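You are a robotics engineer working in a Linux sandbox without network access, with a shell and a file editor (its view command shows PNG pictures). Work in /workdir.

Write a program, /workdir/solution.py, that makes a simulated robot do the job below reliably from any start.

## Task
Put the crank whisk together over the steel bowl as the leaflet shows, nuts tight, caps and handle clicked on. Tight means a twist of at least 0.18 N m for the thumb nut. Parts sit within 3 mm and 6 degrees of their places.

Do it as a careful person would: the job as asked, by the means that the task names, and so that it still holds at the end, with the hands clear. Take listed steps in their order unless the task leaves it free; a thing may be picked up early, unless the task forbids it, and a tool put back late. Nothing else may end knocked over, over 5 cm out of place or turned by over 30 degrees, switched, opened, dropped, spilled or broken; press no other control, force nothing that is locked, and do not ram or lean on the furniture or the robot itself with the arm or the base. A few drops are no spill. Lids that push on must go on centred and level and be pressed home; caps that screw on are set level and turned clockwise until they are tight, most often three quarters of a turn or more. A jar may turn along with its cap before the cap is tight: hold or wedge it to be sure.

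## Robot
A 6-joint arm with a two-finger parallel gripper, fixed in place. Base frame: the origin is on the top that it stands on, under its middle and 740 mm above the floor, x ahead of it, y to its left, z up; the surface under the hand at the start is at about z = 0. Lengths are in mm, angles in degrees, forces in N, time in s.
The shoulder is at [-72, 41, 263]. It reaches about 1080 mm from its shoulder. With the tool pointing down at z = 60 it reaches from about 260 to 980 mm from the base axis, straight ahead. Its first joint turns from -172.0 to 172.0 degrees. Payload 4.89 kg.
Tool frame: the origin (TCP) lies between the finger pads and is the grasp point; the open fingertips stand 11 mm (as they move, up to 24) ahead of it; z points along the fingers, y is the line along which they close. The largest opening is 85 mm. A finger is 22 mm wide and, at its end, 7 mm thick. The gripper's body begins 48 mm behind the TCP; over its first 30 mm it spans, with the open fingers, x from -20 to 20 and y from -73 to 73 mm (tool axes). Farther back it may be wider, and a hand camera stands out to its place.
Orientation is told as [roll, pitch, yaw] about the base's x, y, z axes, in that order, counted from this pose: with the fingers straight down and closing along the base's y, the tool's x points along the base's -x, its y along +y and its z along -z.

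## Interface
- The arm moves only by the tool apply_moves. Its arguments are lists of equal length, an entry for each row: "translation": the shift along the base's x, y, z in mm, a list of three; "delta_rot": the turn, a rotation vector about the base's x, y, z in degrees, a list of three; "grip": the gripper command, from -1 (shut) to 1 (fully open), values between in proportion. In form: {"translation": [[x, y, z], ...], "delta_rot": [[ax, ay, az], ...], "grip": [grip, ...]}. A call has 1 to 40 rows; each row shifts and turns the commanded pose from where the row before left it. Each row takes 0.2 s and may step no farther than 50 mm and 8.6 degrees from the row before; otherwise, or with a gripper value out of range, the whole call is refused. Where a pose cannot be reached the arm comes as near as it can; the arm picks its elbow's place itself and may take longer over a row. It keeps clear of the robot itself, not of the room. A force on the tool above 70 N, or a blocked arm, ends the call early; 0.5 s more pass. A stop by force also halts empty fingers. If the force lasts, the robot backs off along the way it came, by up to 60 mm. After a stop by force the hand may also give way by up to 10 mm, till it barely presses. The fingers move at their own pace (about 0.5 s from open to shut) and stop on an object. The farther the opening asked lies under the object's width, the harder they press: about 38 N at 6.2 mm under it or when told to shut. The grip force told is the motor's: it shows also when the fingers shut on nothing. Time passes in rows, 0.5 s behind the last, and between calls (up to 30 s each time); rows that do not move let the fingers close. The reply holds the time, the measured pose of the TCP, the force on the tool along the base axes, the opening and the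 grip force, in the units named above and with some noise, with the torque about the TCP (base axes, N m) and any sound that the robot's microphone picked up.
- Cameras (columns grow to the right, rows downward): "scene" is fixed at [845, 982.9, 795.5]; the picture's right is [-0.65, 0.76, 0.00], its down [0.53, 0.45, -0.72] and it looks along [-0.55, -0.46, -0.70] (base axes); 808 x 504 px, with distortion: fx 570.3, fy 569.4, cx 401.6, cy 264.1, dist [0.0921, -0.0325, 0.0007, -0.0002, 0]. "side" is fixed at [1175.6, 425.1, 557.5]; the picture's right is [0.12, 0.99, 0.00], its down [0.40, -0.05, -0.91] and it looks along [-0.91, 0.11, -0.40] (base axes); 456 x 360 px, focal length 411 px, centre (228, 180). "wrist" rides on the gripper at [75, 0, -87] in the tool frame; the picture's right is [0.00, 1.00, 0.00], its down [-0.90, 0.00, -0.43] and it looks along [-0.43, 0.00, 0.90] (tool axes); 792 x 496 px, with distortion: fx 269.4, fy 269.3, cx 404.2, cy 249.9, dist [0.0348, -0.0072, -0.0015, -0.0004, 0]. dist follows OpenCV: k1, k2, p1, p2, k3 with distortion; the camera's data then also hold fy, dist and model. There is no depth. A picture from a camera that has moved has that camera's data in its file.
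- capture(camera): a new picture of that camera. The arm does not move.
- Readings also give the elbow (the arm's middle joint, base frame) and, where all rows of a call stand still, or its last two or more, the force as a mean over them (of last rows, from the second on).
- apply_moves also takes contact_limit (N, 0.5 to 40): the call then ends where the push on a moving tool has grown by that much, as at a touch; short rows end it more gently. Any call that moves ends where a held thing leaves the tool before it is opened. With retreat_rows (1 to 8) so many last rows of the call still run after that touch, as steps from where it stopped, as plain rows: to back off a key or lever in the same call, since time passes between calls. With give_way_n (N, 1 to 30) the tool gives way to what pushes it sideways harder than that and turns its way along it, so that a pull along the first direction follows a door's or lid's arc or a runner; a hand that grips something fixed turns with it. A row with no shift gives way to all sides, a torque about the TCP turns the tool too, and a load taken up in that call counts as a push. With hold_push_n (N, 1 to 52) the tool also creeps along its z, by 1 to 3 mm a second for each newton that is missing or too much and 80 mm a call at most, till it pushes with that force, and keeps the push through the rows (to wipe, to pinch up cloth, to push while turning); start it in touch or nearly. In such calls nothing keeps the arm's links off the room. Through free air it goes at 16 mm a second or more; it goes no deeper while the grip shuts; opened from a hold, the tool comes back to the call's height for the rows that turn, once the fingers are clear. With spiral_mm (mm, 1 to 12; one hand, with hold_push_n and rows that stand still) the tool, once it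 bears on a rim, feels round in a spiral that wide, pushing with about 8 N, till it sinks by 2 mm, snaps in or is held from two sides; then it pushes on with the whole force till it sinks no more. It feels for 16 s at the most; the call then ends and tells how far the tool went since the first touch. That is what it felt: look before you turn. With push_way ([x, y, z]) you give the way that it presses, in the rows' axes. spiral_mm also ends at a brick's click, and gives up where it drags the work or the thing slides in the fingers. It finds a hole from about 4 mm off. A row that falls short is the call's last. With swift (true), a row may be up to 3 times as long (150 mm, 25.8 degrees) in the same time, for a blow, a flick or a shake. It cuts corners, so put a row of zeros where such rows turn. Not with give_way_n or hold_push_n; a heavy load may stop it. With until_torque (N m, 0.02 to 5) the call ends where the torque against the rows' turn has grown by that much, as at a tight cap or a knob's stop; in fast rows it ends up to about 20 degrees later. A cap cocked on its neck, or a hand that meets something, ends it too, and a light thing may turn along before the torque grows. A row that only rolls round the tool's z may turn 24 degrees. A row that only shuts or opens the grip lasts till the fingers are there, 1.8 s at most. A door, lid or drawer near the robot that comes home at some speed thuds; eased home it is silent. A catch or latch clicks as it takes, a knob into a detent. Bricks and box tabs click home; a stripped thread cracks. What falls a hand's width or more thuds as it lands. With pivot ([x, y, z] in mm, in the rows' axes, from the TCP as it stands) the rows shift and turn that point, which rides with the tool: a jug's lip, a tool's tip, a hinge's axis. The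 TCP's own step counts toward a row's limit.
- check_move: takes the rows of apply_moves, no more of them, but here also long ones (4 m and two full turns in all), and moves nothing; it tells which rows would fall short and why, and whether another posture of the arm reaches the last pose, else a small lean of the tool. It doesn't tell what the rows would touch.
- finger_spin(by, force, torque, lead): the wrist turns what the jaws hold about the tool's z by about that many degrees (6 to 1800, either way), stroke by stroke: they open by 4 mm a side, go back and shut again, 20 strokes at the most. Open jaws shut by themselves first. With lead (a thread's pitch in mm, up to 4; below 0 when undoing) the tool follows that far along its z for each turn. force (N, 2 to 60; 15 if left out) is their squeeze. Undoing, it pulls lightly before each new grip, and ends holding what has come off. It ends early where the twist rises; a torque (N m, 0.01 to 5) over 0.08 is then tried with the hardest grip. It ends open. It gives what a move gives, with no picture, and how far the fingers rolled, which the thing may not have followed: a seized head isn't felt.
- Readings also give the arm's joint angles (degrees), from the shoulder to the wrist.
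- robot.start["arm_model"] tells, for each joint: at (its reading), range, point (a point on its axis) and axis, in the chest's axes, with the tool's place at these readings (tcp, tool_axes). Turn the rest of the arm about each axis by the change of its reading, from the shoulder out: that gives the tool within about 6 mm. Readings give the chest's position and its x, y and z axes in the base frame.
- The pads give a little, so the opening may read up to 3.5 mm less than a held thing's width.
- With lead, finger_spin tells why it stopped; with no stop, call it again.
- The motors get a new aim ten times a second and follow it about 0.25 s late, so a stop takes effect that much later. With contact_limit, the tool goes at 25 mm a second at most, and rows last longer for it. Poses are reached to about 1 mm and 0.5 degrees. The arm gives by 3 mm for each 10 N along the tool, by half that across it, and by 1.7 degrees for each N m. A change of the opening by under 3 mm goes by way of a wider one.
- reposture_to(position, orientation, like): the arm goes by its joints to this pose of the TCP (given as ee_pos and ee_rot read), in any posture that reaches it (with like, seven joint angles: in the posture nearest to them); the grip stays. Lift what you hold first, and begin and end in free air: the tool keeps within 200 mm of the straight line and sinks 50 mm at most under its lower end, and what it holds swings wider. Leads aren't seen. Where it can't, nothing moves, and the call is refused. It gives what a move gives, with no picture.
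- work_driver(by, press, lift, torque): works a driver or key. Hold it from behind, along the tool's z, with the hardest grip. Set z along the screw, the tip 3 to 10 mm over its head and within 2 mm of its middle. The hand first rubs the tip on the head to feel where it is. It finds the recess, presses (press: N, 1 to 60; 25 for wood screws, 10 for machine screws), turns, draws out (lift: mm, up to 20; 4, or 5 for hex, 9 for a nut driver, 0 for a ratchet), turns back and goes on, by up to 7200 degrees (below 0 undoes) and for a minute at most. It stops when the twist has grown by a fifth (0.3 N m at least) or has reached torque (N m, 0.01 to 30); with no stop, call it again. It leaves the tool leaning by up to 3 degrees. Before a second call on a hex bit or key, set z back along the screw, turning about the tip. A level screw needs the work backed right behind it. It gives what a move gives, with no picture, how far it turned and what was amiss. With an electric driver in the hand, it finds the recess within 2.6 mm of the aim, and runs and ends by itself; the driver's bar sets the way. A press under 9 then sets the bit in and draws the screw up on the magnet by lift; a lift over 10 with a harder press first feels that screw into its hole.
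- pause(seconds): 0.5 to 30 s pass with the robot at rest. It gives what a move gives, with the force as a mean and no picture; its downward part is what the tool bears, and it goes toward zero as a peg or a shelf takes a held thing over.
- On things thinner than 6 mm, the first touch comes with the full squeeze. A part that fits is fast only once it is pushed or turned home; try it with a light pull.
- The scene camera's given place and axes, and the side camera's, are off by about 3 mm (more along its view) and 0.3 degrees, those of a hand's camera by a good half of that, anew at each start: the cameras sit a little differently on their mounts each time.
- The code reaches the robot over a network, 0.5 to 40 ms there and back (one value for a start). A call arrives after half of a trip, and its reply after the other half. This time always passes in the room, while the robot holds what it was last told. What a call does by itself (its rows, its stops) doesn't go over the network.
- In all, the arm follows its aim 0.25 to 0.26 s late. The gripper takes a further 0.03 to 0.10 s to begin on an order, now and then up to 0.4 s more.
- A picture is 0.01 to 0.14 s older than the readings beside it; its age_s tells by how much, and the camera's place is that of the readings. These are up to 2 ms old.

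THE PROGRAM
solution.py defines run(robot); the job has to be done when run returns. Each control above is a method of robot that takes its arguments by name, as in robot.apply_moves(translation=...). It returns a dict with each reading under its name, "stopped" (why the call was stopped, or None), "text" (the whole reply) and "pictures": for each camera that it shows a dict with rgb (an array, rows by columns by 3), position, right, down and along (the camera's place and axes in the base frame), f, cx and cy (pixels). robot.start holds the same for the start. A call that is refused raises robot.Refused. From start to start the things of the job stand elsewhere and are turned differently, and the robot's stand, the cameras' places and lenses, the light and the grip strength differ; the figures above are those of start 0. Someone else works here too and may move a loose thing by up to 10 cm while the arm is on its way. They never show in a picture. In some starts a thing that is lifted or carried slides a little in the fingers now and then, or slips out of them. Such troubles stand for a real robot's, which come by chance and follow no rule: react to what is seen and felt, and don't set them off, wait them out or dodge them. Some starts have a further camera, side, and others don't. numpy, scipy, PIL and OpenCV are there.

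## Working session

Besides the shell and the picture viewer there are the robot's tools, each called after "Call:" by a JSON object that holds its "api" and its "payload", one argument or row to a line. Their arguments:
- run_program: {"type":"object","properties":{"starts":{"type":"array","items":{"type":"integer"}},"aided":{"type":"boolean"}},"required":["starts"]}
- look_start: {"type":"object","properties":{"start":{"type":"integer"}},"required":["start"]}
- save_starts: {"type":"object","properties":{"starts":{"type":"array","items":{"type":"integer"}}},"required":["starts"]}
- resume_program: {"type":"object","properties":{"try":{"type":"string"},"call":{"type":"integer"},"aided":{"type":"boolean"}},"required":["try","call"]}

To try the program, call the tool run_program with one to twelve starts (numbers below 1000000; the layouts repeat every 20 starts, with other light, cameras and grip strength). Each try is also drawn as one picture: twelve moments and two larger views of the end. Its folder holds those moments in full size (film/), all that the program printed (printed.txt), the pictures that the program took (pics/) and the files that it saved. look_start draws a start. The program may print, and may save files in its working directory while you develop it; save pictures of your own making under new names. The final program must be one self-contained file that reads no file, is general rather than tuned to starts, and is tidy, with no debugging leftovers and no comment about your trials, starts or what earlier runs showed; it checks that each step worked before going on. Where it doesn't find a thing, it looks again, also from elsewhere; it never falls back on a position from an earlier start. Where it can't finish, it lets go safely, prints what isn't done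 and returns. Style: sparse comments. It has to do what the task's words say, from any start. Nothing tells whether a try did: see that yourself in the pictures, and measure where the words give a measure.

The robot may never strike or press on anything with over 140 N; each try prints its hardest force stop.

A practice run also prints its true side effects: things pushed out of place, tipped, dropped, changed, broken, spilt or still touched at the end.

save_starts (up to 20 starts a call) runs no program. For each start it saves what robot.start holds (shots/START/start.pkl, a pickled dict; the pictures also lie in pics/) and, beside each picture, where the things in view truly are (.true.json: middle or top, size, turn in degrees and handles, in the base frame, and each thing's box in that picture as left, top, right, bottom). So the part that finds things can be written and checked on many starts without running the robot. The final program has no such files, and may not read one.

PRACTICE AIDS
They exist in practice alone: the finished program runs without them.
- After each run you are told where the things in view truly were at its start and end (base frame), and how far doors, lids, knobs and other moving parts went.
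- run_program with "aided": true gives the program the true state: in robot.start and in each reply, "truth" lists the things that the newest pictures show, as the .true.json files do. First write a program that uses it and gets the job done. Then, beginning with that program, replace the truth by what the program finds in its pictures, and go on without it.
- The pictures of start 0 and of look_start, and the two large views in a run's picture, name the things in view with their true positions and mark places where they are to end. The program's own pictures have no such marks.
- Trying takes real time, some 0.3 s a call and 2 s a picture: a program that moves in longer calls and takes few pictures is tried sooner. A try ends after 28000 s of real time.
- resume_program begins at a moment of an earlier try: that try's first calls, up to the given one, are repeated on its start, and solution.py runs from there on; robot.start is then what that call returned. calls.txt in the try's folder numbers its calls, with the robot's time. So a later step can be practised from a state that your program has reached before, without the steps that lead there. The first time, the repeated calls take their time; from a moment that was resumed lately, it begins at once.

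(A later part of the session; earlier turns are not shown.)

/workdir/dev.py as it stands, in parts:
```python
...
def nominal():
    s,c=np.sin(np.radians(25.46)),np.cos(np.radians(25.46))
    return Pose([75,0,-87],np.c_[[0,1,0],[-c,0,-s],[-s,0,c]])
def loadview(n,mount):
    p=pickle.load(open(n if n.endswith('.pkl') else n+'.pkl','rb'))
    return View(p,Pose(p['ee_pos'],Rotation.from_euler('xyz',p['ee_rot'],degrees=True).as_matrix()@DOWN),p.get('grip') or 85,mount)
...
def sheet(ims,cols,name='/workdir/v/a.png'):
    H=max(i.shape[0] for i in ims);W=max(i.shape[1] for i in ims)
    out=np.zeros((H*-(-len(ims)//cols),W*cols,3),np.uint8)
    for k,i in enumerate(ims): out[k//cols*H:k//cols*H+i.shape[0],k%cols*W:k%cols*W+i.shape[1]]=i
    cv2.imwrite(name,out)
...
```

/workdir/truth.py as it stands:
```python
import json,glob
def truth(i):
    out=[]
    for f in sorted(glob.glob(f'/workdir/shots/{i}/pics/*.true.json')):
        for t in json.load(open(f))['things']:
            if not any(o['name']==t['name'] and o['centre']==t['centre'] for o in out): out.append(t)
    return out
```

```bash
cd /workdir; cat src/a_geometry.py src/b_parts.py
```

```text
"""Assembles the crank whisk over the steel bowl, in the order of the leaflet. Millimetres and degrees."""
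import functools
import itertools

import cv2
import numpy as np
from scipy import ndimage
from scipy.spatial.transform import Rotation

X, Y, Z = np.eye(3)
ZERO = np.zeros(3)
DOWN = np.diag([-1.0, 1.0, -1.0])


class Trouble(Exception):
    """A step did not go as meant."""


# ---------------------------------------------------------------- geometry

def norm(v):
    return np.linalg.norm(v, axis=-1)


def unit(v):
    return v / np.maximum(norm(v), 1e-9)[..., None]


def turn(vector):
    return cv2.Rodrigues(np.radians(np.asarray(vector, float)))[0]


def turn_vector(matrix):
    return Rotation.from_matrix(matrix).as_rotvec(degrees=True)


def heading(angle):
    return np.array([np.cos(np.radians(angle)), np.sin(np.radians(angle)), 0.0])


def bearing(v):
    return np.degrees(np.arctan2(v[1], v[0]))


def angle_between(a, b):
    return np.degrees(np.arccos(np.clip(a @ b, -1, 1)))


def wrap(angle, period=360):
    return (angle + period / 2) % period - period / 2


def flat(v):
    return np.array([v[0], v[1], 0.0])


class Pose:
    def __init__(self, p=ZERO, R=np.eye(3)):
        self.p, self.R = np.array(p, float), np.array(R, float)

    def __matmul__(self, other):
        return Pose(self.out(other.p), self.R @ other.R)

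    def inverse(self):
        return Pose(-self.p @ self.R, self.R.T)

    def out(self, points):
        return np.asarray(points) @ self.R.T + self.p

    def into(self, points):
        return (np.asarray(points) - self.p) @ self.R

    def shifted(self, by):
        return Pose(self.p + by, self.R)

    def nudged(self, twist):
        return Pose(self.p + twist[:3], turn(twist[3:]) @ self.R)

    def toward(self, other, share):
        return self.nudged(share * np.r_[other.p - self.p, turn_vector(other.R @ self.R.T)])

    @property
    def axis(self):
        return self.R[:, 2]

    @property
    def yaw(self):
        return bearing(self.R[:, 0])

    @property
    def tilt(self):
        return angle_between(self.axis, Z)


def upright(p, yaw=0.0):
    return Pose(p, turn(yaw * Z))


def along(p, axis):
    x = unit(np.cross(Y if abs(axis[1]) < 0.9 else X, axis))
    return Pose(p, np.c_[x, np.cross(axis, x), axis])


def tool_pose(p, yaw, lean=0.0):
    """Fingers down, the camera behind as seen along yaw; lean tips the fingers forward."""
    return Pose(p, turn(yaw * Z) @ turn(-lean * Y) @ DOWN)


class Solid:
    """A box, or a cylinder along its z, given by its half sizes."""

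    def __init__(self, pose, half, round_):
        self.pose, self.half, self.round = pose, np.array(half, float), round_

    def moved(self, pose):
        return Solid(pose @ self.pose, self.half, self.round)

    def hides(self, points, eye):
        o = self.pose.into(eye)
        d = self.pose.into(points) - o + 1e-9
        t = np.sort([(-self.half - o) / d, (self.half - o) / d], axis=0)
        enter, leave = t[0].max(-1), t[1].min(-1)
        if self.round:
            a, b = (d[..., :2] ** 2).sum(-1), d[..., :2] @ o[:2]
            root = np.sqrt(np.maximum(b * b - a * (o[:2] @ o[:2] - self.half[0] ** 2), 0))
            enter, leave = np.maximum(enter, (-b - root) / a), np.minimum(leave, (-b + root) / a)
        return (enter < leave) & (enter < 1) & (leave > 0)

    def skin(self, gap):
        """Points over the surface, no farther apart than gap."""
        x, y, z = (np.linspace(-h, h, int(np.ceil(2 * h / gap)) + 1) for h in self.half)
        if self.round:
            r = self.half[0]
            rings = [(r, h) for h in z] + [(q, h) for q in np.arange(r - gap, 0, -gap) for h in z[[0, -1]]]
            points = np.vstack([q * circle(max(6, int(6.3 * q / gap) + 1)) + h * Z for q, h in rings])
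        else:
            points = np.array(list(itertools.product(x, y, z)))
            points = points[(np.abs(points) > self.half - 1e-6).any(1)]
        return self.pose.out(points)


def circle(count):
    a = (np.arange(count) + 0.5) * 2 * np.pi / count
    return np.c_[np.cos(a), np.sin(a), np.zeros(count)]


def box(x, y, z):
    low, high = np.array([x, y, z], float).T
    return Solid(Pose((low + high) / 2), (high - low) / 2, False)


def rod(radius, z0, z1, x=0.0, y=0.0):
    return Solid(Pose([x, y, (z0 + z1) / 2]), [radius, radius, (z1 - z0) / 2], True)


class Obstacles:
    def __init__(self, solids):
        self.centres = np.array([solid.pose.p for solid in solids]).reshape(-1, 1, 3)
        self.axes = np.array([solid.pose.R for solid in solids]).reshape(-1, 3, 3)
        self.halves = np.array([solid.half for solid in solids]).reshape(-1, 1, 3)
        self.round = np.array([solid.round for solid in solids], bool)

    def distances(self, points, which=slice(None)):
        q, round_ = np.abs((points - self.centres[which]) @ self.axes[which]), self.round[which]
        q[round_, :, 0] = np.hypot(q[round_, :, 0], q[round_, :, 1])
        q[round_, :, 1] = -1e3
        q -= self.halves[which]
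        return norm(np.maximum(q, 0)) + np.minimum(q.max(-1), 0)

    def gap(self, points, radii=0.0, far=40.0):
        """The least distance of these balls from the solids, up to far."""
        middle = (points.min(0) + points.max(0)) / 2
        near = self.distances(middle[None])[:, 0] < (norm(points - middle) + radii).max() + far
        return (self.distances(points, near) - radii).min(initial=far)


def hidden_by(solids, points, eye):
    hidden = np.zeros(np.shape(points)[:-1], bool)
    for solid in solids:
        hidden |= solid.hides(points, eye)
    return hidden


def rim(radius, z, face=1, x=0.0, y=0.0, hole=False):
    """Edge samples of a circle: place, tangent and the normals of the two faces that meet there."""
    out = circle(int(np.clip(4 * radius, 24, 120)))
    return np.stack([radius * out + [x, y, z], np.cross(Z, out), face * Z + 0 * out, -out if hole else out], 1)


def ridge(a, b, first, second):
    a, b = np.array(a, float), np.array(b, float)
    count = int(np.clip(norm(b - a) / 3, 4, 50))
    return np.array([[a + (b - a) * (i + 0.5) / count, unit(b - a), first, second] for i in range(count)])


def top_ridges(x, y, z):
    return np.vstack([ridge([x[0], v, z], [x[1], v, z], Z, s * Y) for v, s in zip(y, (-1, 1))]
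                     + [ridge([u, y[0], z], [u, y[1], z], Z, s * X) for u, s in zip(x, (-1, 1))])


class Shape:
    """Solids for clearance and hiding; edges and the flanks of rods for fitting to pictures."""

    def __init__(self, solids, edges=(), flanks=(), cover=None):
        self.solids, self.flanks = solids, flanks
        self.cover = solids if cover is None else cover
        self.edges = np.vstack(edges) if len(edges) else np.zeros((0, 4, 3))

    def outline(self, eye, creases):
        """Places, tangents and outward directions of the edges seen from eye, in the shape's axes."""
        place, tangent, first, second = self.edges.transpose(1, 0, 2)
        sight = unit(eye - place)
        a, b = (first * sight).sum(1), (second * sight).sum(1)
        keep = (a * b < 0) | (creases & (a > 0) & (b > 0))
        parts = [np.stack([place, tangent, unit(first + second)], 1)[keep]]
        for flank in self.flanks:
            offset, radius, half = flat(eye - flank.pose.p), flank.half[0], flank.half[2]
            if norm(offset) > 1.5 * radius:
                for side in (-1, 1):
                    out = heading(bearing(offset) + side * np.degrees(np.arccos(radius / norm(offset))))
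                    count = max(3, int(half))
                    parts.append(np.array([[flank.pose.p + radius * out + h * Z, Z, out]
                                           for h in (np.arange(count) + 0.5) / count * 2 * half - half]))
        return np.vstack(parts).transpose(1, 0, 2)


# ---------------------------------------------------------------- the parts and the hand

POST, SPINDLE, TAB, CRANK_ARM = 128.0, 42.0, 64.0, 50.0


def turned(*sections, hole=0.0):
    """A round part from its sections: radius, bottom, top."""
    rods = [rod(*section) for section in sections]
    edges = [rim(r, z, face) for r, low, high in sections for z, face in ((low, -1), (high, 1))]
    if hole:
        edges.append(rim(hole, sections[-1][2], hole=True))
    return Shape(rods, edges, rods)


def both(make):
    return [item for side in (-1, 1) for item in make(side)]


STAND_RODS = both(lambda s: [rod(11, 30, 93, s * POST), rod(4, 93, 158, s * POST)])
CRANK_RODS = [rod(10.6, 10, 45), rod(3, 45, 63, CRANK_ARM)]
RACK_ENDS = both(lambda s: [box((s * 119 - 5, s * 119 + 5), (-33, 33), (8, 104))])
SHAPES = {
    "stand": Shape(
        [box((-155, 155), (-70, 70), (0, 18)), rod(63, 18, 23), *both(lambda s: [rod(15, 18, 30, s * POST)]), *STAND_RODS],
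        [top_ridges((-154.5, 154.5), (-69.5, 69.5), 16.5), *both(lambda s: [rim(11, 93, x=s * POST)])], STAND_RODS),
    "ring": Shape([rod(56, 0, 11)], [rim(56, 11), rim(56, 0, -1), rim(44, 11, hole=True)], [rod(56, 0, 11)]),
    "bowl": Shape([rod(44, 0, 12), rod(75, 12, 30), rod(88, 30, 55), rod(99.5, 55, 103)], [rim(99.5, 102.5)],
                  cover=[rod(62, 12, 30), rod(80, 30, 55), rod(88, 55, 80), rod(94, 80, 102)]),
    "spacer": turned((11, 0, 40), hole=4.5),
    "bridge": Shape(
        [box((-147, 147), (-29, 29), (0, 12)), box((-20, 20), (29, 84), (0, 12)), rod(9, 12, 16), rod(4, 16, 73)],
        [top_ridges((-147, 147), (-29, 29), 12), top_ridges((-20, 20), (28, 84), 12), rim(11.5, 12, y=TAB, hole=True),
         *both(lambda s: [rim(5, 12, x=s * POST, hole=True), rim(21.25, 12, x=s * SPINDLE, hole=True)])]),
    "nut": turned((14.7, 4, 16), hole=4.4),
    "whisk": Shape([rod(17.5, -99, -72), rod(11, -72, -55), rod(4.5, -55, -12), rod(20.5, -12, 0), rod(25, 0, 4), rod(4, 4, 32)],
                   [rim(25, 0, -1), rim(25, 4), rim(20.5, -8, -1), rim(18, -12, -1)],
                   [rod(25, 0, 4), rod(20.5, -8, 0), rod(3, -28, -12), rod(4.5, -39, -28), rod(3.7, 4, 22), rod(3, 22, 32)],
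                   [rod(4.5, -39, -12), rod(18, -12, -8), rod(20.5, -8, 0), rod(25, 0, 4), rod(3, 4, 32)]),
    "gear": turned((14.3, 0, 10), (9, 10, 18), hole=4.1),
    "cap": turned((8, 0, 12.2)),
    "funnel": Shape([rod(11, 0, 26), rod(21, 26, 38), rod(29, 38, 63)], [rim(29, 63), rim(10.5, 0, -1)],
                    [rod(29, 52, 63), rod(10.8, 2, 22)], [rod(10.5, 0, 28), rod(14, 28, 38), rod(20, 38, 51), rod(29, 51, 63)]),
    "crank": Shape([rod(29, 0, 10), box((0, 56.5), (-7, 7), (37, 45)), *CRANK_RODS],
                   [rim(29, 10), rim(29, 0, -1), rim(10.6, 45), rim(4.5, 45, hole=True),
                    *both(lambda s: [ridge([10, 7 * s, 45], [50, 7 * s, 45], Z, s * Y),
                                     ridge([10, 7 * s, 37], [50, 7 * s, 37], -Z, s * Y)])], CRANK_RODS),
    "handle": turned((11, 0, 19), (11.7, 19, 33.5)),
    "blue cap": turned((10.5, 0, 14.2)),
    "rack": Shape([box((-124, 124), (-33, 33), (104, 112)), box((-124, 124), (-40, 40), (0, 8)), *RACK_ENDS],
                  [top_ridges((-124, 124), (-33, 33), 112), top_ridges((-124, 124), (-40, 40), 8),
                   rim(22, 112, x=-85, hole=True), rim(22, 112, hole=True)]),
}


def tip_ahead(width):
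    return np.sqrt(57.15 ** 2 - (width / 2 - 6) ** 2) - 32.85


def finger_solids(width):
    tip, half = tip_ahead(width), width / 2
    return both(lambda s: [box((-11, 11), sorted((s * half, s * (half + 8))), (tip - 9, tip)),
                           box((-11, 11), sorted((s * half, s * (half + 13))), (tip - 38, tip - 9))])


def knuckle_solids(width):
    tip, half = tip_ahead(width), width / 2
    return [box((-20, 20), (-63 - 0.14 * width, 63 + 0.14 * width), (-95, -52)),
            *both(lambda s: [box((-14, 14), sorted((s * half, s * (half + 23))), (tip - 46, tip - 35)),
                             box((-19.5, 19.5), sorted((s * 0.5 * half, s * (0.75 * half + 43))), (-52, tip - 44))])]


HOUSING = [rod(39, -150, -88), box((-56, 70), (-17, 17), (-124, -90)), box((66, 100), (-17, 17), (-119, -84))]


@functools.lru_cache(maxsize=None)
def hand_skin(width):
    """Points on the fingers, and on the rest of the hand."""
    return (np.vstack([solid.skin(6) for solid in finger_solids(width)]),
            np.vstack([solid.skin(13) for solid in knuckle_solids(width) + HOUSING]))
```

```bash
cd /workdir; cat src/c_vision.py; cat dev.py
```

```text
# ---------------------------------------------------------------- pictures

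class View:
    """A picture with its camera; a hand camera's place follows from the tool's pose and the mount."""

    def __init__(self, picture, tool=None, width=0.0, mount=None):
        self.rgb = np.ascontiguousarray(picture["rgb"])
        self.focal = np.array([picture["f"], picture.get("fy", picture["f"])])
        self.centre = np.array([picture["cx"], picture["cy"]])
        self.dist = np.array(picture.get("dist", np.zeros(5)), float)
        self.fixed = Pose(picture["position"], np.c_[picture["right"], picture["down"], picture["along"]])
        self.tool, self.mount = tool, mount
        self.hand = [] if tool is None else [solid.moved(tool) for solid in finger_solids(width) + knuckle_solids(width)]

    @property
    def camera(self):
        return self.fixed if self.tool is None else self.tool @ self.mount

    def project(self, points, camera=None):
        c = (camera or self.camera).into(points)
        x, y = (np.clip(c[..., i] / np.maximum(c[..., 2], 1e-3), -1.9, 1.9) for i in (0, 1))
        k1, k2, p1, p2 = self.dist[:4]
        r2 = x * x + y * y
        gain = 1 + k1 * r2 + k2 * r2 * r2
        return self.centre + self.focal * np.stack([x * gain + 2 * p1 * x * y + p2 * (r2 + 2 * x * x),
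                                                    y * gain + p1 * (r2 + 2 * y * y) + 2 * p2 * x * y], -1)

    def rays(self, pixels):
        pixels = np.asarray(pixels, float)
        plain = cv2.undistortPoints(((pixels - self.centre) / self.focal).reshape(-1, 1, 2), np.eye(3), self.dist)
        return unit(np.c_[plain[:, 0], np.ones(len(plain))] @ self.camera.R.T).reshape(*pixels.shape[:-1], 3)

    def at_height(self, pixels, z):
        rays, eye = self.rays(pixels), self.camera.p
        return eye + rays * ((z - eye[2]) / np.minimum(rays[..., 2], -1e-3))[..., None]

    def shows(self, points, solids=(), border=3):
        uv = self.project(points)
        inside = ((uv > border) & (uv < np.array(self.rgb.shape[1::-1]) - 1 - border)).all(-1)
        return inside & ~hidden_by([*self.hand, *solids], points, self.camera.p)

    def contrast(self):
        """Brightness and two stretched colour differences."""
        mix = np.array([[0.3, 0.5, 0.2], [1.0, -1.0, 0.0], [0.3, 0.3, -0.6]], np.float32)
        return cv2.transform(self.rgb.astype(np.float32), mix)


def sample(image, pixels):
    grid = np.asarray(pixels, np.float32).reshape(-1, 2)
    padded = np.pad(grid, ((0, -len(grid) % 512), (0, 0))).reshape(-1, 512, 2)
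    if not len(grid):
        return np.zeros((*np.shape(pixels)[:-1], *image.shape[2:]), np.float32)
    values = cv2.remap(image, padded, None, cv2.INTER_LINEAR, borderMode=cv2.BORDER_REPLICATE)
    return values.reshape(-1, *image.shape[2:])[:len(grid)].reshape(*np.shape(pixels)[:-1], *image.shape[2:])


class Trace:
    """A shape's outline in one view, with the picture's edge strength across each of its samples."""
    STEP = 0.5

    def __init__(self, view, shape, pose, solids, reach, creases=False):
        place, tangent, out = shape.outline(pose.into(view.camera.p), creases)
        own = [solid.moved(pose) for solid in shape.cover]
        seen = view.shows(pose.out(place + 0.8 * out), [*own, *solids])
        self.view, self.place, self.share = view, place[seen], seen.mean() if len(seen) else 0.0
        points = pose.out(self.place)
        self.pixel = view.project(points)
        ahead = unit(view.project(points + 0.1 * tangent[seen] @ pose.R.T) - self.pixel)
        normal = ahead[:, ::-1] * [1, -1]
        outward = view.project(points + 0.1 * out[seen] @ pose.R.T) - self.pixel
        self.normal = normal * np.where((normal * outward).sum(1) < 0, -1, 1)[:, None]
        self.offsets = np.arange(-reach - 1, reach + 1.01, self.STEP)
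        across = self.pixel[:, None] + self.offsets[:, None] * self.normal[:, None]
        image = view.contrast()
        profile = sum(sample(image, across + s * ahead[:, None]) for s in (-1, 0, 1)) / 3
        self.strength = norm(ndimage.gaussian_filter1d(profile, 1.3, axis=1, order=1, mode="nearest")) / self.STEP

    def shift(self, pose, camera=None):
        """How far the samples lie outside their first places, in pixels, at another pose."""
        return ((self.view.project(pose.out(self.place), camera) - self.pixel) * self.normal).sum(-1)

    def score(self, shifts):
        index = np.clip(np.rint((shifts - self.offsets[0]) / self.STEP).astype(int), 0, len(self.offsets) - 1)
        s = self.strength[np.arange(len(self.place)), index]
        return (s / (s + 8)).sum(-1)

    def nearest_edges(self, spread):
        """The offset of the likeliest edge at each sample, and its weight."""
        s = self.strength
        peak = (s[:, 1:-1] >= s[:, :-2]) & (s[:, 1:-1] > s[:, 2:])
        worth = peak * np.sqrt(s[:, 1:-1]) * np.exp(-0.5 * (self.offsets[1:-1] / spread) ** 2)
        rows, best = np.arange(len(s)), worth.argmax(1) + 1
        a, b, c = s[rows, best - 1], s[rows, best], s[rows, best + 1]
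        fine = np.clip(0.5 * (a - c) / np.minimum(a - 2 * b + c, -1e-6), -1, 1)
        return self.offsets[best] + fine * self.STEP, peak.any(1) * b ** 2 / (b ** 2 + 16)


def robust_step(jacobian, offsets, weights, scale, prior):
    step = np.zeros(jacobian.shape[1])
    for width in (4 * scale, 2 * scale, scale, scale):
        w = weights / (1 + ((offsets - jacobian @ step) / width) ** 2) ** 2
        step = np.linalg.solve(jacobian.T @ (w[:, None] * jacobian) + np.diag(prior), jacobian.T @ (w * offsets))
    return step


SLIDE = np.eye(6)[:2]
SLIDE_TURN = np.eye(6)[[0, 1, 5]]
SHIFT = np.eye(6)[:3]
FREE = np.eye(6)


def fit(shape, pose, views, ways, solids=(), search=0.0, creases=False):
    """Moves a shape along the given twists till its outline lies on the pictures' edges.

    Returns the pose and the share of the outline that is matched."""
    def traces(reach):
        found = [Trace(view, shape, pose, solids, reach, creases) for view in views]
        found = [trace for trace in found if len(trace.place)]
        return found, [np.array([trace.shift(pose.nudged(0.05 * way)) * 20 for way in ways]).T for trace in found]

    if search:
        nearest = min(norm(view.camera.p - pose.p) for view in views)
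        pitch = nearest / views[0].focal[0]
        found, slopes = traces(np.ceil(1.5 * search / pitch) + 2)
        steps = np.linspace(-search, search, 2 * int(min(np.ceil(search / pitch), 16)) + 1)
        grid = np.array(list(itertools.product(steps, steps)))
        grid = grid[norm(grid) <= search + 1e-6]
        if found:
            worth = sum(trace.score(grid @ slope[:, :2].T) for trace, slope in zip(found, slopes))
            pose = pose.nudged(grid[worth.argmax()] @ ways[:2])
    matched = 0.0
    for spread in (3.0, 2.0, 1.2, 1.0):
        found, slopes = traces(np.ceil(2 * spread))
        if sum(len(trace.place) for trace in found) < 12:
            return pose, 0.0
        offsets, weights = np.hstack([trace.nearest_edges(spread) for trace in found])
        jacobian = np.c_[np.vstack(slopes), np.ones(len(offsets))]
        step = robust_step(jacobian, offsets, weights, 0.5 * spread, np.r_[np.full(len(ways), 0.02), 0.02 * len(offsets)])
        pose = pose.nudged(step[:-1] @ ways)
        matched = np.mean(weights * (np.abs(offsets - jacobian @ step) < 0.8))
    return pose, matched


def calibrate(mount, views, shape, pose, solids):
    """Finds how the hand camera sits on the tool from several views of one thing; changes mount."""
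    for spread in (5.0, 3.0, 2.0, 1.2, 1.0, 1.0):
        found = [Trace(view, shape, pose, solids, np.ceil(2 * spread)) for view in views]
        found = [trace for trace in found if len(trace.place)]
        offsets, weights = np.hstack([trace.nearest_edges(spread) for trace in found])
        jacobian = 20 * np.vstack([np.array(
            [trace.shift(pose, trace.view.tool @ mount.nudged(0.05 * way)) for way in FREE]
            + [trace.shift(pose.nudged(0.05 * way)) for way in SLIDE_TURN]).T for trace in found])
        jacobian = np.c_[jacobian, np.ones(len(offsets))]
        step = robust_step(jacobian, offsets, weights, 0.5 * spread, np.r_[0.1, 0.1, 0.1, 5, 5, 5, 0.01, 0.01, 0.01, 5])
        better = mount.nudged(step[:6])
        mount.p, mount.R = better.p, better.R
        pose = pose.nudged(step[6:9] @ SLIDE_TURN)
    return pose, np.mean(weights * (np.abs(offsets - jacobian @ step) < 0.8))
import glob,pickle,sys,os
for _f in sorted(glob.glob('/workdir/src/*.py')): exec(compile(open(_f).read(),_f,'exec'))
np.set_printoptions(precision=2,suppress=True,linewidth=170)
def nominal():
    s,c=np.sin(np.radians(25.46)),np.cos(np.radians(25.46))
    return Pose([75,0,-87],np.c_[[0,1,0],[-c,0,-s],[-s,0,c]])
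def loadview(n,mount):
    p=pickle.load(open(n if n.endswith('.pkl') else n+'.pkl','rb'))
    return View(p,Pose(p['ee_pos'],Rotation.from_euler('xyz',p['ee_rot'],degrees=True).as_matrix()@DOWN),p.get('grip') or 85,mount)
def overlay(view,items,scale=3,pad=25,solids=(),creases=False,size=None):
    tr=[Trace(view,sh,pose,solids,3,creases) for sh,pose in items]
    px=np.vstack([t.pixel for t in tr])
    if not len(px): px=view.project(items[0][1].p)[None]
    H,W=view.rgb.shape[:2]
    lo=np.clip(px.min(0)-pad,0,[W-9,H-9]).astype(int); hi=np.clip(px.max(0)+pad,lo+8,[W,H]).astype(int)
    if size: scale=min(size/(hi-lo).max(),8)
    im=cv2.resize(view.rgb[lo[1]:hi[1],lo[0]:hi[0],::-1].copy(),None,fx=scale,fy=scale,interpolation=cv2.INTER_CUBIC)
    for q in px: cv2.circle(im,tuple(np.rint(((q-lo+.5)*scale-.5)*8).astype(int).tolist()),8,(255,0,255),-1,cv2.LINE_AA,3)
    return im
def sheet(ims,cols,name='/workdir/v/a.png'):
    H=max(i.shape[0] for i in ims);W=max(i.shape[1] for i in ims)
    out=np.zeros((H*-(-len(ims)//cols),W*cols,3),np.uint8)
    for k,i in enumerate(ims): out[k//cols*H:k//cols*H+i.shape[0],k%cols*W:k%cols*W+i.shape[1]]=i
    cv2.imwrite(name,out)
def mount1():
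    return Pose([74.05,0.19,-87.74],turn([0.03,-0.03,-0.15])@nominal().R)
def pview(view,o,u,v,w,h,s,st=10):
    o,u,v=map(lambda a:np.asarray(a,float),(o,u,v))
    A,B=np.meshgrid((np.arange(int(w*s))+.5)/s-w/2,h/2-(np.arange(int(h*s))+.5)/s)
    uv=view.project(o+A[...,None]*u+B[...,None]*v).astype(np.float32)
    im=cv2.remap(view.rgb,uv[...,0],uv[...,1],cv2.INTER_CUBIC)[...,::-1].copy()
    import geo
    return geo.grid(im,w,h,s,st)
def tri(views,uvs):
    A=np.zeros((3,3)); b=np.zeros(3)
    for v,uv in zip(views,uvs):
        d=v.rays(np.array([uv],float))[0]; M=np.eye(3)-np.outer(d,d); A+=M; b+=M@v.camera.p
    return np.linalg.solve(A,b)
from truth import truth as _truth
KIND={'whisk stand':'stand','bowl ring':'ring','footed steel bowl':'bowl','gear bridge':'bridge','spacer':'spacer','wire whisk':'whisk','small gear':'gear','crank gear':'crank','sugar funnel':'funnel','thumb nut':'nut','spindle cap':'cap','axle cap':'blue cap','crank knob':'handle'}
def truth_poses(T):
    out=[]
    for t in T:
        k=KIND.get(t['name'],t['name']); c=np.array(t['centre'],float); P=upright([c[0],c[1],t['foot_top_z'][0]],t['yaw'])
        if k=='bridge': P=P.shifted(-27.5*P.R[:,1])
        if k=='crank': P=P.shifted(-14.5*P.R[:,0])
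        if k=='whisk': P=upright(c)
        out.append((k,P))
    return out
```

```bash
cd /workdir; cat src/e_arm.py src/f_room.py; cat survey0.py; cat t3.py; cat truth.py
```

```text
# ---------------------------------------------------------------- the arm

SHOULDER = np.array([60.0, 0.0, 263.0])
UPPER_ARM, FOREARM, WRIST_ASIDE, WRIST_AHEAD, HAND_LENGTH = 425.0, 392.0, 134.0, 100.0, 242.0
JOINT_RANGE = np.array([[-168, 168], [-90, 110], [12, 161], [-60, 268], [18, 162], [-171, 171]])
MOUNT_PLATE = box((-115, 160), (-215, 135), (0, 100))
BASE_COLUMN = rod(78, 100, 335, SHOULDER[0])
POLE = rod(35, 100, 1200, -85, -170)


def posture(tool):
    """The joint angles for a pose of the tool, elbow up, or None if it is out of range."""
    wrist = tool.p - HAND_LENGTH * tool.axis - SHOULDER
    if np.hypot(*wrist[:2]) < WRIST_ASIDE + 15:
        return None
    swing = bearing(wrist) - np.degrees(np.arcsin(WRIST_ASIDE / np.hypot(*wrist[:2])))
    out, left = heading(swing), heading(swing + 90)
    ahead = unit(np.cross(tool.axis, left))
    x, z = (wrist - WRIST_AHEAD * ahead) @ np.c_[out, Z]
    bend = np.arccos(np.clip((x * x + z * z - UPPER_ARM ** 2 - FOREARM ** 2) / (2 * UPPER_ARM * FOREARM), -1, 1))
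    lift = np.arctan2(x, z) - np.arctan2(FOREARM * np.sin(bend), UPPER_ARM + FOREARM * np.cos(bend))
    q = np.degrees([np.radians(swing), lift, bend, lift + bend - np.arctan2(-ahead[2], ahead @ out), np.arccos(tool.axis @ left),
                    np.arctan2(tool.R[:, 0] @ np.cross(ahead, tool.axis), -tool.R[:, 0] @ ahead)])
    return q if ((q >= JOINT_RANGE[:, 0]) & (q <= JOINT_RANGE[:, 1])).all() else None


def skeleton(q):
    """The tool's pose at these joint angles, and balls (x, y, z, radius) along the upper arm, forearm and wrist."""
    out, left = heading(q[0]), heading(q[0] + 90)
    pitch = q[1] + q[2] - q[3]
    upper, fore, ahead, down = (out * np.sin(a) + Z * np.cos(a) for a in np.radians([q[1], q[1] + q[2], pitch + 90, pitch + 180]))
    elbow = SHOULDER + UPPER_ARM * upper
    end = elbow + FOREARM * fore
    wrist = end + WRIST_ASIDE * left + WRIST_AHEAD * ahead
    axis = left * np.cos(np.radians(q[4])) + down * np.sin(np.radians(q[4]))
    x = turn(q[5] * axis) @ -ahead

    def balls(a, b, count, radius):
        return np.c_[np.linspace(a, b, count), np.full(count, radius)]

    return (Pose(wrist + HAND_LENGTH * axis, np.c_[x, np.cross(axis, x), axis]),
            balls(SHOULDER + 138 * left, elbow + 138 * left, 9, 58), balls(elbow + 7 * left, end + 7 * left, 10, 50),
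            np.vstack([balls(end - 10 * left, end + WRIST_ASIDE * left, 4, 50), balls(wrist - 115 * ahead, wrist, 4, 48),
                       balls(wrist - 20 * axis, wrist + 90 * axis, 4, 46)]))


def joint_path(*postures):
    path = []
    for a, b in zip(postures, postures[1:]):
        count = int(np.abs((b - a) * [2, 2, 1.5, 1, 1, 0.7]).max() / 7) + 1
        path += list(np.linspace(a, b, count + 1)[1:])
    return path


def line(a, b, gap=15.0):
    count = int(max(norm(b.p - a.p) / gap, norm(turn_vector(b.R @ a.R.T)) / 8)) + 1
    return [a.toward(b, (i + 1) / count) for i in range(count)]


class Arm:
    """Turns poses into rows and keeps track of the commanded pose."""

    def __init__(self, robot):
        self.robot, self.reply = robot, robot.start
        self.aim, self.opening, self.heard = self.tool, self.width, ""

    @property
    def tool(self):
        return Pose(self.reply["ee_pos"], Rotation.from_euler("xyz", self.reply["ee_rot"], degrees=True).as_matrix() @ DOWN)

    @property
    def width(self):
        return float(np.clip(self.reply["grip_width"], 0, 85))

    def rows(self, poses):
        """The rows through these poses, rounded as the robot takes them, and where they end."""
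        shifts, turns, at = [], [], self.aim
        for pose in poses:
            shifts.append((pose.p - at.p).round(1))
            turns.append(turn_vector(pose.R @ at.R.T).round(2))
            at = at.nudged(np.r_[shifts[-1], turns[-1]])
        grip = float(np.clip(self.opening / 42.5 - 1, -1, 1))
        return dict(translation=np.array(shifts).tolist(), delta_rot=np.array(turns).tolist(), grip=[grip] * len(poses)), at

    def take(self, reply, aim=None):
        self.reply = reply
        self.heard += reply["text"]
        self.aim = self.tool if aim is None or reply["stopped"] or norm(aim.p - self.tool.p) > 12 else aim
        return reply

    def send(self, poses, **options):
        rows, end = self.rows(poses)
        return self.take(self.robot.apply_moves(**rows, **options), None if "hold_push_n" in options else end)

    def reaches(self, poses):
        picks = np.unique(np.linspace(0, len(poses) - 1, 40).round().astype(int))
        try:
            return not self.robot.check_move(**self.rows([poses[i] for i in picks])[0]).get("would fall short")
        except self.robot.Refused:
            return True

    def follow(self, poses, step=36.0, **options):
        """Goes through the poses, easing in and out, at step mm a row."""
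        poses = [self.aim, *poses]
        marks = np.cumsum([0] + [max(norm(b.p - a.p) / step, norm(turn_vector(b.R @ a.R.T)) / 8, 1e-6)
                                 for a, b in zip(poses, poses[1:])])
        count = int(np.ceil(marks[-1])) + (2 if step > 6 else 0)
        pace = np.minimum(np.minimum(np.arange(count) + 0.5, count - np.arange(count) - 0.5) / 2, 1) if step > 6 else np.ones(count)
        places = np.minimum(np.interp(np.cumsum(pace) / pace.sum() * marks[-1], marks, np.arange(len(poses))), len(poses) - 1.000001)
        rows = [poses[int(place)].toward(poses[int(place) + 1], place % 1) for place in places]
        for first in range(0, count, 40):
            batch = rows[first:first + 40]
            stopped = self.send(batch, **options)["stopped"]
            if stopped or norm(self.tool.p - batch[-1].p) > 12 or angle_between(self.tool.axis, batch[-1].axis) > 3:
                raise Trouble(f"the arm stopped on its way ({stopped or 'it fell short'})")

    def settle(self, goal, within=0.5):
        """Corrects the pose till the measured one is over the goal."""
        for attempt in range(12):
            error = self.tool.p - goal.p
            if norm(error[:2]) < within and abs(error[2]) < 2 * within + 0.3:
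                return
            self.aim = self.aim.shifted(0.35 * (self.tool.p - self.aim.p))
            self.follow([goal.shifted(0.2 * heading(137 * attempt))], step=2)

    def grip(self, opening):
        self.opening = opening
        return self.send([self.aim])

    def press(self, force, rows=5, **options):
        return self.send([self.aim] * rows, hold_push_n=force, push_way=[0, 0, -1], **options)


# ---------------------------------------------------------------- keeping clear

class Clearance:
    """Tells how far the arm, the hand and its load stay from the table, the robot and the given solids."""
    BODY, POST = Obstacles([BASE_COLUMN, POLE]), Obstacles([POLE])

    def __init__(self, solids, width, load=None):
        self.obstacles = Obstacles([MOUNT_PLATE, *solids])
        self.fingers, self.hand = hand_skin(round(width))
        self.load = load

    def of_hand(self, tool):
        fingers, hand = tool.out(self.fingers), tool.out(self.hand)
        if fingers[:, 2].min() < 0.7:
            return -1.0
        gap = min(self.obstacles.gap(fingers) - 1, self.obstacles.gap(hand) - 4, hand[:, 2].min() - 4)
        if self.load is not None:
            load = tool.out(self.load)
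            gap = min(gap, self.obstacles.gap(load) - 2, load[:, 2].min() - 2)
        return gap

    def of_arm(self, q):
        tool, upper, fore, wrist = skeleton(q)
        balls = np.vstack([upper[2:], fore, wrist])
        hand = np.vstack([tool.out(self.hand[::5]), *([] if self.load is None else [tool.out(self.load[::5])])])
        outer = np.vstack([np.c_[hand, np.zeros(len(hand))], wrist])
        inner = np.vstack([upper, fore[:5]])
        own = (norm(outer[:, None, :3] - inner[:, :3]) - outer[:, None, 3] - inner[:, 3]).min()
        return min(self.obstacles.gap(balls[:, :3], balls[:, 3] + 8), (balls[:, 2] - balls[:, 3]).min() - 8, own,
                   self.BODY.gap(outer[:, :3], outer[:, 3]), self.POST.gap(balls[3:, :3], balls[3:, 3]))

    def along(self, poses):
        """The least gap on a short way; below zero where it is blocked or out of reach."""
        gap, last = 40.0, None
        for tool in poses:
            q = posture(tool)
            if q is None or (last is not None and np.abs(q - last).max() > 45):
                return -99.0
            gap, last = min(gap, self.of_hand(tool), self.of_arm(q)), q
            if gap < 0:
                break
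        return gap

    def route(self, start, goal):
        """Poses from start to goal: by the joints, over raised places where that keeps clearer."""
        first, last = posture(start), posture(goal)
        if first is None or last is None:
            return None
        best, best_cost = None, np.inf
        for height in (None, 170, 250, 330, 420):
            stops = [first, last] if height is None else [first, *self.raised(start, height), *self.raised(goal, height)[::-1], last]
            path = joint_path(*stops)
            cost, poses = float(len(path)), []
            for q in path:
                if cost >= best_cost:
                    break
                poses.append(skeleton(q)[0])
                gap = min(self.of_hand(poses[-1]), self.of_arm(q))
                cost += np.inf if gap < 0 else 1.5 * max(0.0, 28 - gap) + 0.1 * max(0.0, 130 - poses[-1].p[2])
            if cost < best_cost:
                best, best_cost = poses, cost
        return best

    @staticmethod
    def raised(tool, height):
        """Postures that take the tool up to height and into easy reach."""
        offset = flat(tool.p - SHOULDER)
        easy = flat(SHOULDER) + unit(offset) * np.clip(norm(offset), 420, 780) + max(height, tool.p[2]) * Z
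        stops = [posture(tool.shifted(min(max(height - tool.p[2], 0), 70) * Z)), posture(Pose(easy, tool.R))]
        return [q for q in stops if q is not None]
import sys; sys.path.insert(0,'/workdir')
from dev import *
def snap(robot,arm,name):
    r=robot.capture(camera='wrist'); p=r['pictures']['wrist']
    pickle.dump(dict(p,ee_pos=arm.reply['ee_pos'],ee_rot=arm.reply['ee_rot'],truth=r.get('truth'),grip=arm.width),open(name+'.pkl','wb'))
def run(robot):
    arm=Arm(robot); cam=View(robot.start['pictures']['scene']).camera
    c=cam.p-cam.axis*cam.p[2]/cam.axis[2]; off=flat(c-SHOULDER); b=bearing(off); c=flat(SHOULDER)+unit(off)*np.clip(norm(off),480,620)
    arm.opening=85; arm.follow([arm.aim.shifted((420-arm.aim.p[2])*Z)])
    cl=Clearance([],85)
    for k,y in enumerate((-135,-45,45,135)):
        g=tool_pose(c+420*Z,b+y,5); path=cl.route(arm.aim,g); print(k,len(path),arm.reaches(path)); arm.follow(path); snap(robot,arm,f'a{k}')
from dev import *
S={}
pts={'stand':[[x,y,18] for x in(-100,0,100) for y in(-40,40)],'ring':50*circle(8)+11*Z,'bridge':[[x,y,12] for x in(-100,-80,80,100) for y in(-10,10)],'spacer':[[0,0,10],[0,0,20],[7,0,40]],'gear':list(7*circle(4)+10*Z),
'crank':list(20*circle(6)+10*Z),'funnel':list(15*circle(4)+52*Z),'nut':list(9*circle(4)+14*Z),'cap':list(3*circle(3)+7*Z),'bowl':list(40*circle(5)+90*Z)}
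W=[]
for i in range(10):
    V=[loadview(f'runs/018_start{i}/a{k}',nominal()) for k in range(4)]; T=truth_poses(_truth(i)); c=T[0][1].p
    G=np.array([[x,y,0] for x in range(-300,300,17) for y in range(-300,300,17)])+c
    L=[np.log(v.rgb.astype(np.float32)+6) for v in V]
    for v,l in zip(V,L):
        ok=v.shows(G); s=sample(l,v.project(G[ok])); s=s[(s[:,0]-s[:,2])>0.15]; f=lambda s:np.c_[s[:,0]-s[:,1],s[:,2]-s[:,1],s[:,1]]
        w=np.median(f(s),0); W.append(w); S.setdefault('wood',[]).append(f(s)[::4]-w)
        for k,P in T:
            if k in pts:
                p=P.out(np.array(pts[k],float)); p=p[v.shows(p,border=30)]
                if len(p) and norm(p[0]-v.camera.p)<750: S.setdefault(k,[]).append(f(sample(l,v.project(p)))-w)
            if k=='funnel':
                p=P.out([[-40,0,28],[-120,0,28],[-45,20,28]]); p=p[v.shows(p)]
                if len(p): S.setdefault('rack',[]).append(f(sample(l,v.project(p)))-w)
        if i==5 and v is V[0]:
            for k,uv in(('handle',[[610,205],[606,203],[614,207]]),('blue',[[521,235]])): S.setdefault(k,[]).append(f(sample(l,np.array(uv)))-w)
        if i==5 and v is V[2]:
            for k,uv in(('handle',[[140,68],[135,66],[146,69]]),('blue',[[231,12]]),('bush',[[256,78],[185,199]])): S.setdefault(k,[]).append(f(sample(l,np.array(uv)))-w)
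    print(i,np.array(W[-4:]).T.round(2).tolist())
for k,s in S.items():
    s=np.vstack(s); print(f'{k:8s}',len(s),*[np.percentile(s[:,j],[3,15,50,85,97]) for j in range(3)])
import json,glob
def truth(i):
    out=[]
    for f in sorted(glob.glob(f'/workdir/shots/{i}/pics/*.true.json')):
        for t in json.load(open(f))['things']:
            if not any(o['name']==t['name'] and o['centre']==t['centre'] for o in out): out.append(t)
    return out
```

```bash
cd /workdir; sed -i 's/^from dev import \*/from dev import *\nfrom truth import truth as _truth/' t3.py; python t3.py; python -c "
from truth import truth
for t in truth(5): print(t)
" | cut -c1-260; cat show.py; cat pr.sh
```

```text
0 [[0.05000000074505806, 0.03999999910593033, 0.05000000074505806, 0.05000000074505806], [-0.1599999964237213, -0.15000000596046448, -0.1599999964237213, -0.1599999964237213], [4.690000057220459, 4.809999942779541, 4.619999885559082, 4.610000133514404]]
1 [[0.05999999865889549, 0.05999999865889549, 0.05999999865889549, 0.05999999865889549], [-0.1899999976158142, -0.1899999976158142, -0.1899999976158142, -0.1899999976158142], [4.650000095367432, 4.639999866485596, 4.610000133514404, 4.710000038146973]]
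2 [[0.10000000149011612, 0.09000000357627869, 0.10000000149011612, 0.10000000149011612], [-0.20999999344348907, -0.20999999344348907, -0.20999999344348907, -0.20999999344348907], [4.710000038146973, 4.769999980926514, 4.670000076293945, 4.639999866485596]]
3 [[0.11999999731779099, 0.10999999940395355, 0.11999999731779099, 0.11999999731779099], [-0.18000000715255737, -0.18000000715255737, -0.18000000715255737, -0.1899999976158142], [4.639999866485596, 4.730000019073486, 4.5, 4.559999942779541]]
4 [[0.11999999731779099, 0.11999999731779099, 0.11999999731779099, 0.12999999523162842], [-0.2199999988079071, -0.2199999988079071, -0.2199999988079071, -0.23000000417232513], [4.679999828338623, 4.75, 4.610000133514404, 4.570000171661377]]
5 [[0.11999999731779099, 0.10999999940395355, 0.10999999940395355, 0.11999999731779099], [-0.23000000417232513, -0.23000000417232513, -0.23000000417232513, -0.23999999463558197], [4.579999923706055, 4.670000076293945, 4.559999942779541, 4.489999771118164]]
6 [[0.10000000149011612, 0.10000000149011612, 0.10999999940395355, 0.10999999940395355], [-0.23000000417232513, -0.2199999988079071, -0.23000000417232513, -0.23000000417232513], [4.539999961853027, 4.820000171661377, 4.460000038146973, 4.539999961853027]]
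7 [[0.09000000357627869, 0.09000000357627869, 0.09000000357627869, 0.09000000357627869], [-0.20000000298023224, -0.20000000298023224, -0.1899999976158142, -0.1899999976158142], [4.659999847412109, 4.949999809265137, 4.460000038146973, 4.739999771118164]]
8 [[0.11999999731779099, 0.10999999940395355, 0.10999999940395355, 0.11999999731779099], [-0.1899999976158142, -0.18000000715255737, -0.18000000715255737, -0.1899999976158142], [4.510000228881836, 4.579999923706055, 4.400000095367432, 4.429999828338623]]
9 [[0.07999999821186066, 0.07000000029802322, 0.07999999821186066, 0.07999999821186066], [-0.18000000715255737, -0.17000000178813934, -0.18000000715255737, -0.1899999976158142], [4.800000190734863, 4.929999828338623, 4.75, 4.739999771118164]]
wood     7352 [-0.03 -0.02  0.    0.02  0.21] [-0.1  -0.03  0.    0.03  0.06] [-0.81 -0.3  -0.    0.27  0.42]
stand    215 [-0.94 -0.9  -0.84 -0.78 -0.69] [0.2  0.21 0.22 0.23 0.25] [-0.42 -0.34 -0.23 -0.13 -0.04]
ring     191 [0.52 0.78 0.91 0.99 1.03] [0.02 0.04 0.08 0.11 0.13] [-1.27 -1.17 -1.04 -0.91 -0.77]
bowl     103 [-0.19 -0.17 -0.15 -0.13 -0.12] [0.21 0.22 0.24 0.26 0.3 ] [-0.6  -0.52 -0.34 -0.08  0.04]
spacer   170 [-0.16 -0.13 -0.1  -0.05  0.02] [0.01 0.09 0.18 0.23 0.26] [-2.26 -1.24 -0.92 -0.61  0.14]
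nut      238 [-0.18 -0.16 -0.14 -0.11 -0.07] [0.13 0.2  0.24 0.27 0.29] [-0.26 -0.12  0.01  0.27  0.67]
cap      192 [-0.16 -0.15 -0.12 -0.09 -0.05] [0.09 0.17 0.22 0.25 0.26] [-1.19 -0.96 -0.76 -0.56 -0.02]
bridge   260 [-0.12 -0.11 -0.1  -0.1  -0.09] [0.16 0.17 0.18 0.19 0.19] [0.12 0.22 0.31 0.42 0.49]
gear     219 [0.06 0.08 0.12 0.19 0.31] [-1.82 -1.47 -0.87 -0.57 -0.19] [-1.13 -0.52 -0.02  0.34  0.56]
crank    188 [0.1  0.7  0.93 1.03 1.1 ] [-0.12  0.03  0.09  0.13  0.26] [-1.48 -1.28 -0.97 -0.53  0.12]
funnel   52 [0.13 0.36 0.49 0.66 0.73] [-0.89 -0.64 -0.32 -0.06  0.14] [-1.34 -1.13 -0.7  -0.3   0.06]
rack     72 [0.09 0.1  0.14 0.17 0.2 ] [-0.22 -0.19 -0.17 -0.12 -0.06] [-0.38 -0.18  0.04  0.23  0.39]
handle   6 [0.09 0.1  0.13 0.16 0.17] [-0.26 -0.23 -0.18 -0.16 -0.15] [-0.29 -0.18  0.1   0.32  0.36]
blue     2 [-0.6  -0.6  -0.58 -0.57 -0.56] [0.75 0.75 0.75 0.75 0.75] [-0.22 -0.21 -0.19 -0.17 -0.16]
bush     2 [-0.15 -0.15 -0.13 -0.12 -0.11] [0.22 0.22 0.24 0.25 0.26] [-0.15 -0.15 -0.13 -0.11 -0.1 ]
{'name': 'whisk stand', 'centre': [415.0, -191.0, 79.0], 'size': [310.0, 140.0, 158.0], 'yaw': 75.0, 'tilt': 0, 'foot_top_z': [0.0, 158.0], 'box': [285, 175, 418, 321]}
{'name': 'bowl ring', 'centre': [208.0, -35.0, 6.0], 'size': [112.0, 112.0, 11.0], 'yaw': -51.0, 'tilt': 0, 'foot_top_z': [0.0, 11.0], 'box': [306, 169, 321, 200]}
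{'name': 'footed steel bowl', 'centre': [361.0, 319.0, 52.0], 'size': [199.0, 199.0, 103.0], 'yaw': 106.0, 'tilt': 0, 'foot_top_z': [0.0, 103.0], 'box': [366, 52, 445, 121]}
{'name': 'gear bridge', 'centre': [597.0, -19.0, 37.0], 'size': [294.0, 113.0, 73.0], 'yaw': -44.0, 'tilt': 0, 'foot_top_z': [0.0, 73.0], 'box': [404, 178, 488, 278]}
{'name': 'spacer', 'centre': [925.0, -413.0, 20.0], 'size': [22.0, 22.0, 40.0], 'yaw': 157.0, 'tilt': 0, 'foot_top_z': [0.0, 40.0], 'box': [557, 405, 573, 424]}
{'name': 'wire whisk', 'centre': [562.0, -386.0, 22.0], 'size': [50.0, 50.0, 131.0], 'yaw': -54.0, 'tilt': 86, 'foot_top_z': [-17.0, 61.0], 'box': [353, 333, 420, 362]}
{'name': 'small gear', 'centre': [708.0, -456.0, 9.0], 'size': [27.0, 27.0, 18.0], 'yaw': 169.0, 'tilt': 0, 'foot_top_z': [0.0, 18.0], 'box': [438, 394, 454, 411]}
{'name': 'spacer', 'centre': [584.0, -337.0, 20.0], 'size': [22.0, 22.0, 40.0], 'yaw': -71.0, 'tilt': 0, 'foot_top_z': [0.0, 40.0], 'box': [399, 319, 410, 339]}
{'name': 'wire whisk', 'centre': [778.0, -452.0, 22.0], 'size': [50.0, 50.0, 131.0], 'yaw': 176.0, 'tilt': 85, 'foot_top_z': [-17.0, 60.0], 'box': [467, 375, 495, 441]}
{'name': 'small gear', 'centre': [658.0, -505.0, 9.0], 'size': [27.0, 27.0, 18.0], 'yaw': 66.0, 'tilt': 0, 'foot_top_z': [0.0, 18.0], 'box': [405, 408, 421, 426]}
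{'name': 'crank gear', 'centre': [678.0, -318.0, 32.0], 'size': [84.0, 55.0, 63.0], 'yaw': -46.0, 'tilt': 0, 'foot_top_z': [0.0, 63.0], 'box': [433, 318, 464, 348]}
{'name': 'sugar funnel', 'centre': [858.0, -309.0, 116.0], 'size': [58.0, 58.0, 63.0], 'yaw': -59.0, 'tilt': 0, 'foot_top_z': [84.0, 147.0], 'box': [534, 310, 568, 341]}
{'name': 'thumb nut', 'centre': [607.0, -247.0, 8.0], 'size': [30.0, 30.0, 16.0], 'yaw': -167.0, 'tilt': 0, 'foot_top_z': [0.0, 16.0], 'box': [421, 292, 436, 307]}
{'name': 'spindle cap', 'centre': [561.0, -411.0, 7.0], 'size': [16.0, 16.0, 14.0], 'yaw': -50.0, 'tilt': 0, 'foot_top_z': [0.0, 14.0], 'box': [378, 355, 386, 365]}
{'name': 'thumb nut', 'centre': [884.0, -460.0, 8.0], 'size': [30.0, 30.0, 16.0], 'yaw': -112.0, 'tilt': 0, 'foot_top_z': [0.0, 16.0], 'box': [528, 423, 545, 441]}
{'name': 'spindle cap', 'centre': [816.0, -538.0, 7.0], 'size': [16.0, 16.0, 14.0], 'yaw': -154.0, 'tilt': 0, 'foot_top_z': [0.0, 14.0], 'box': [485, 456, 494, 467]}
import sys,pickle,cv2,numpy as np
# usage: show.py dir cols scale name[:x0,y0,x1,y1] ...
d,cols,sc=sys.argv[1],int(sys.argv[2]),float(sys.argv[3]); ims=[]
for a in sys.argv[4:]:
    n,*c=a.split(':')
    im=cv2.imread(f'{d}/{n}') if n.endswith(('.png','.jpg')) else pickle.load(open(f'{d}/{n}.pkl','rb'))['rgb'][...,::-1]
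    if c: x0,y0,x1,y1=map(int,c[0].split(',')); im=im[y0:y1,x0:x1]
    im=cv2.resize(np.ascontiguousarray(im),None,fx=sc,fy=sc,interpolation=cv2.INTER_CUBIC if sc>=1 else cv2.INTER_AREA)
    cv2.putText(im,n,(3,14),0,0.5,(255,0,255),1); ims.append(im)
H=max(i.shape[0] for i in ims);W=max(i.shape[1] for i in ims)
out=np.zeros((H*-(-len(ims)//cols),W*cols,3),np.uint8)
for k,i in enumerate(ims): out[k//cols*H:k//cols*H+i.shape[0],k%cols*W:k%cols*W+i.shape[1]]=i
cv2.imwrite('/workdir/v/a.png',out)
#!/bin/bash
d=$(ls -d /workdir/runs/* | tail -1); sed -e 's/stopped in row \([0-9]*\): the force on the tool changed.*/TOUCH\1/' $d/printed.txt | head -n ${1:-200} | cut -c1-${2:-420}
```

```bash
cd /workdir; python - <<'E'
from dev import *
ims=[loadview(f'runs/018_start5/a{k}',nominal()).rgb[...,::-1] for k in range(4)]
sheet(ims,2)
E
```

```text
(no output)
```

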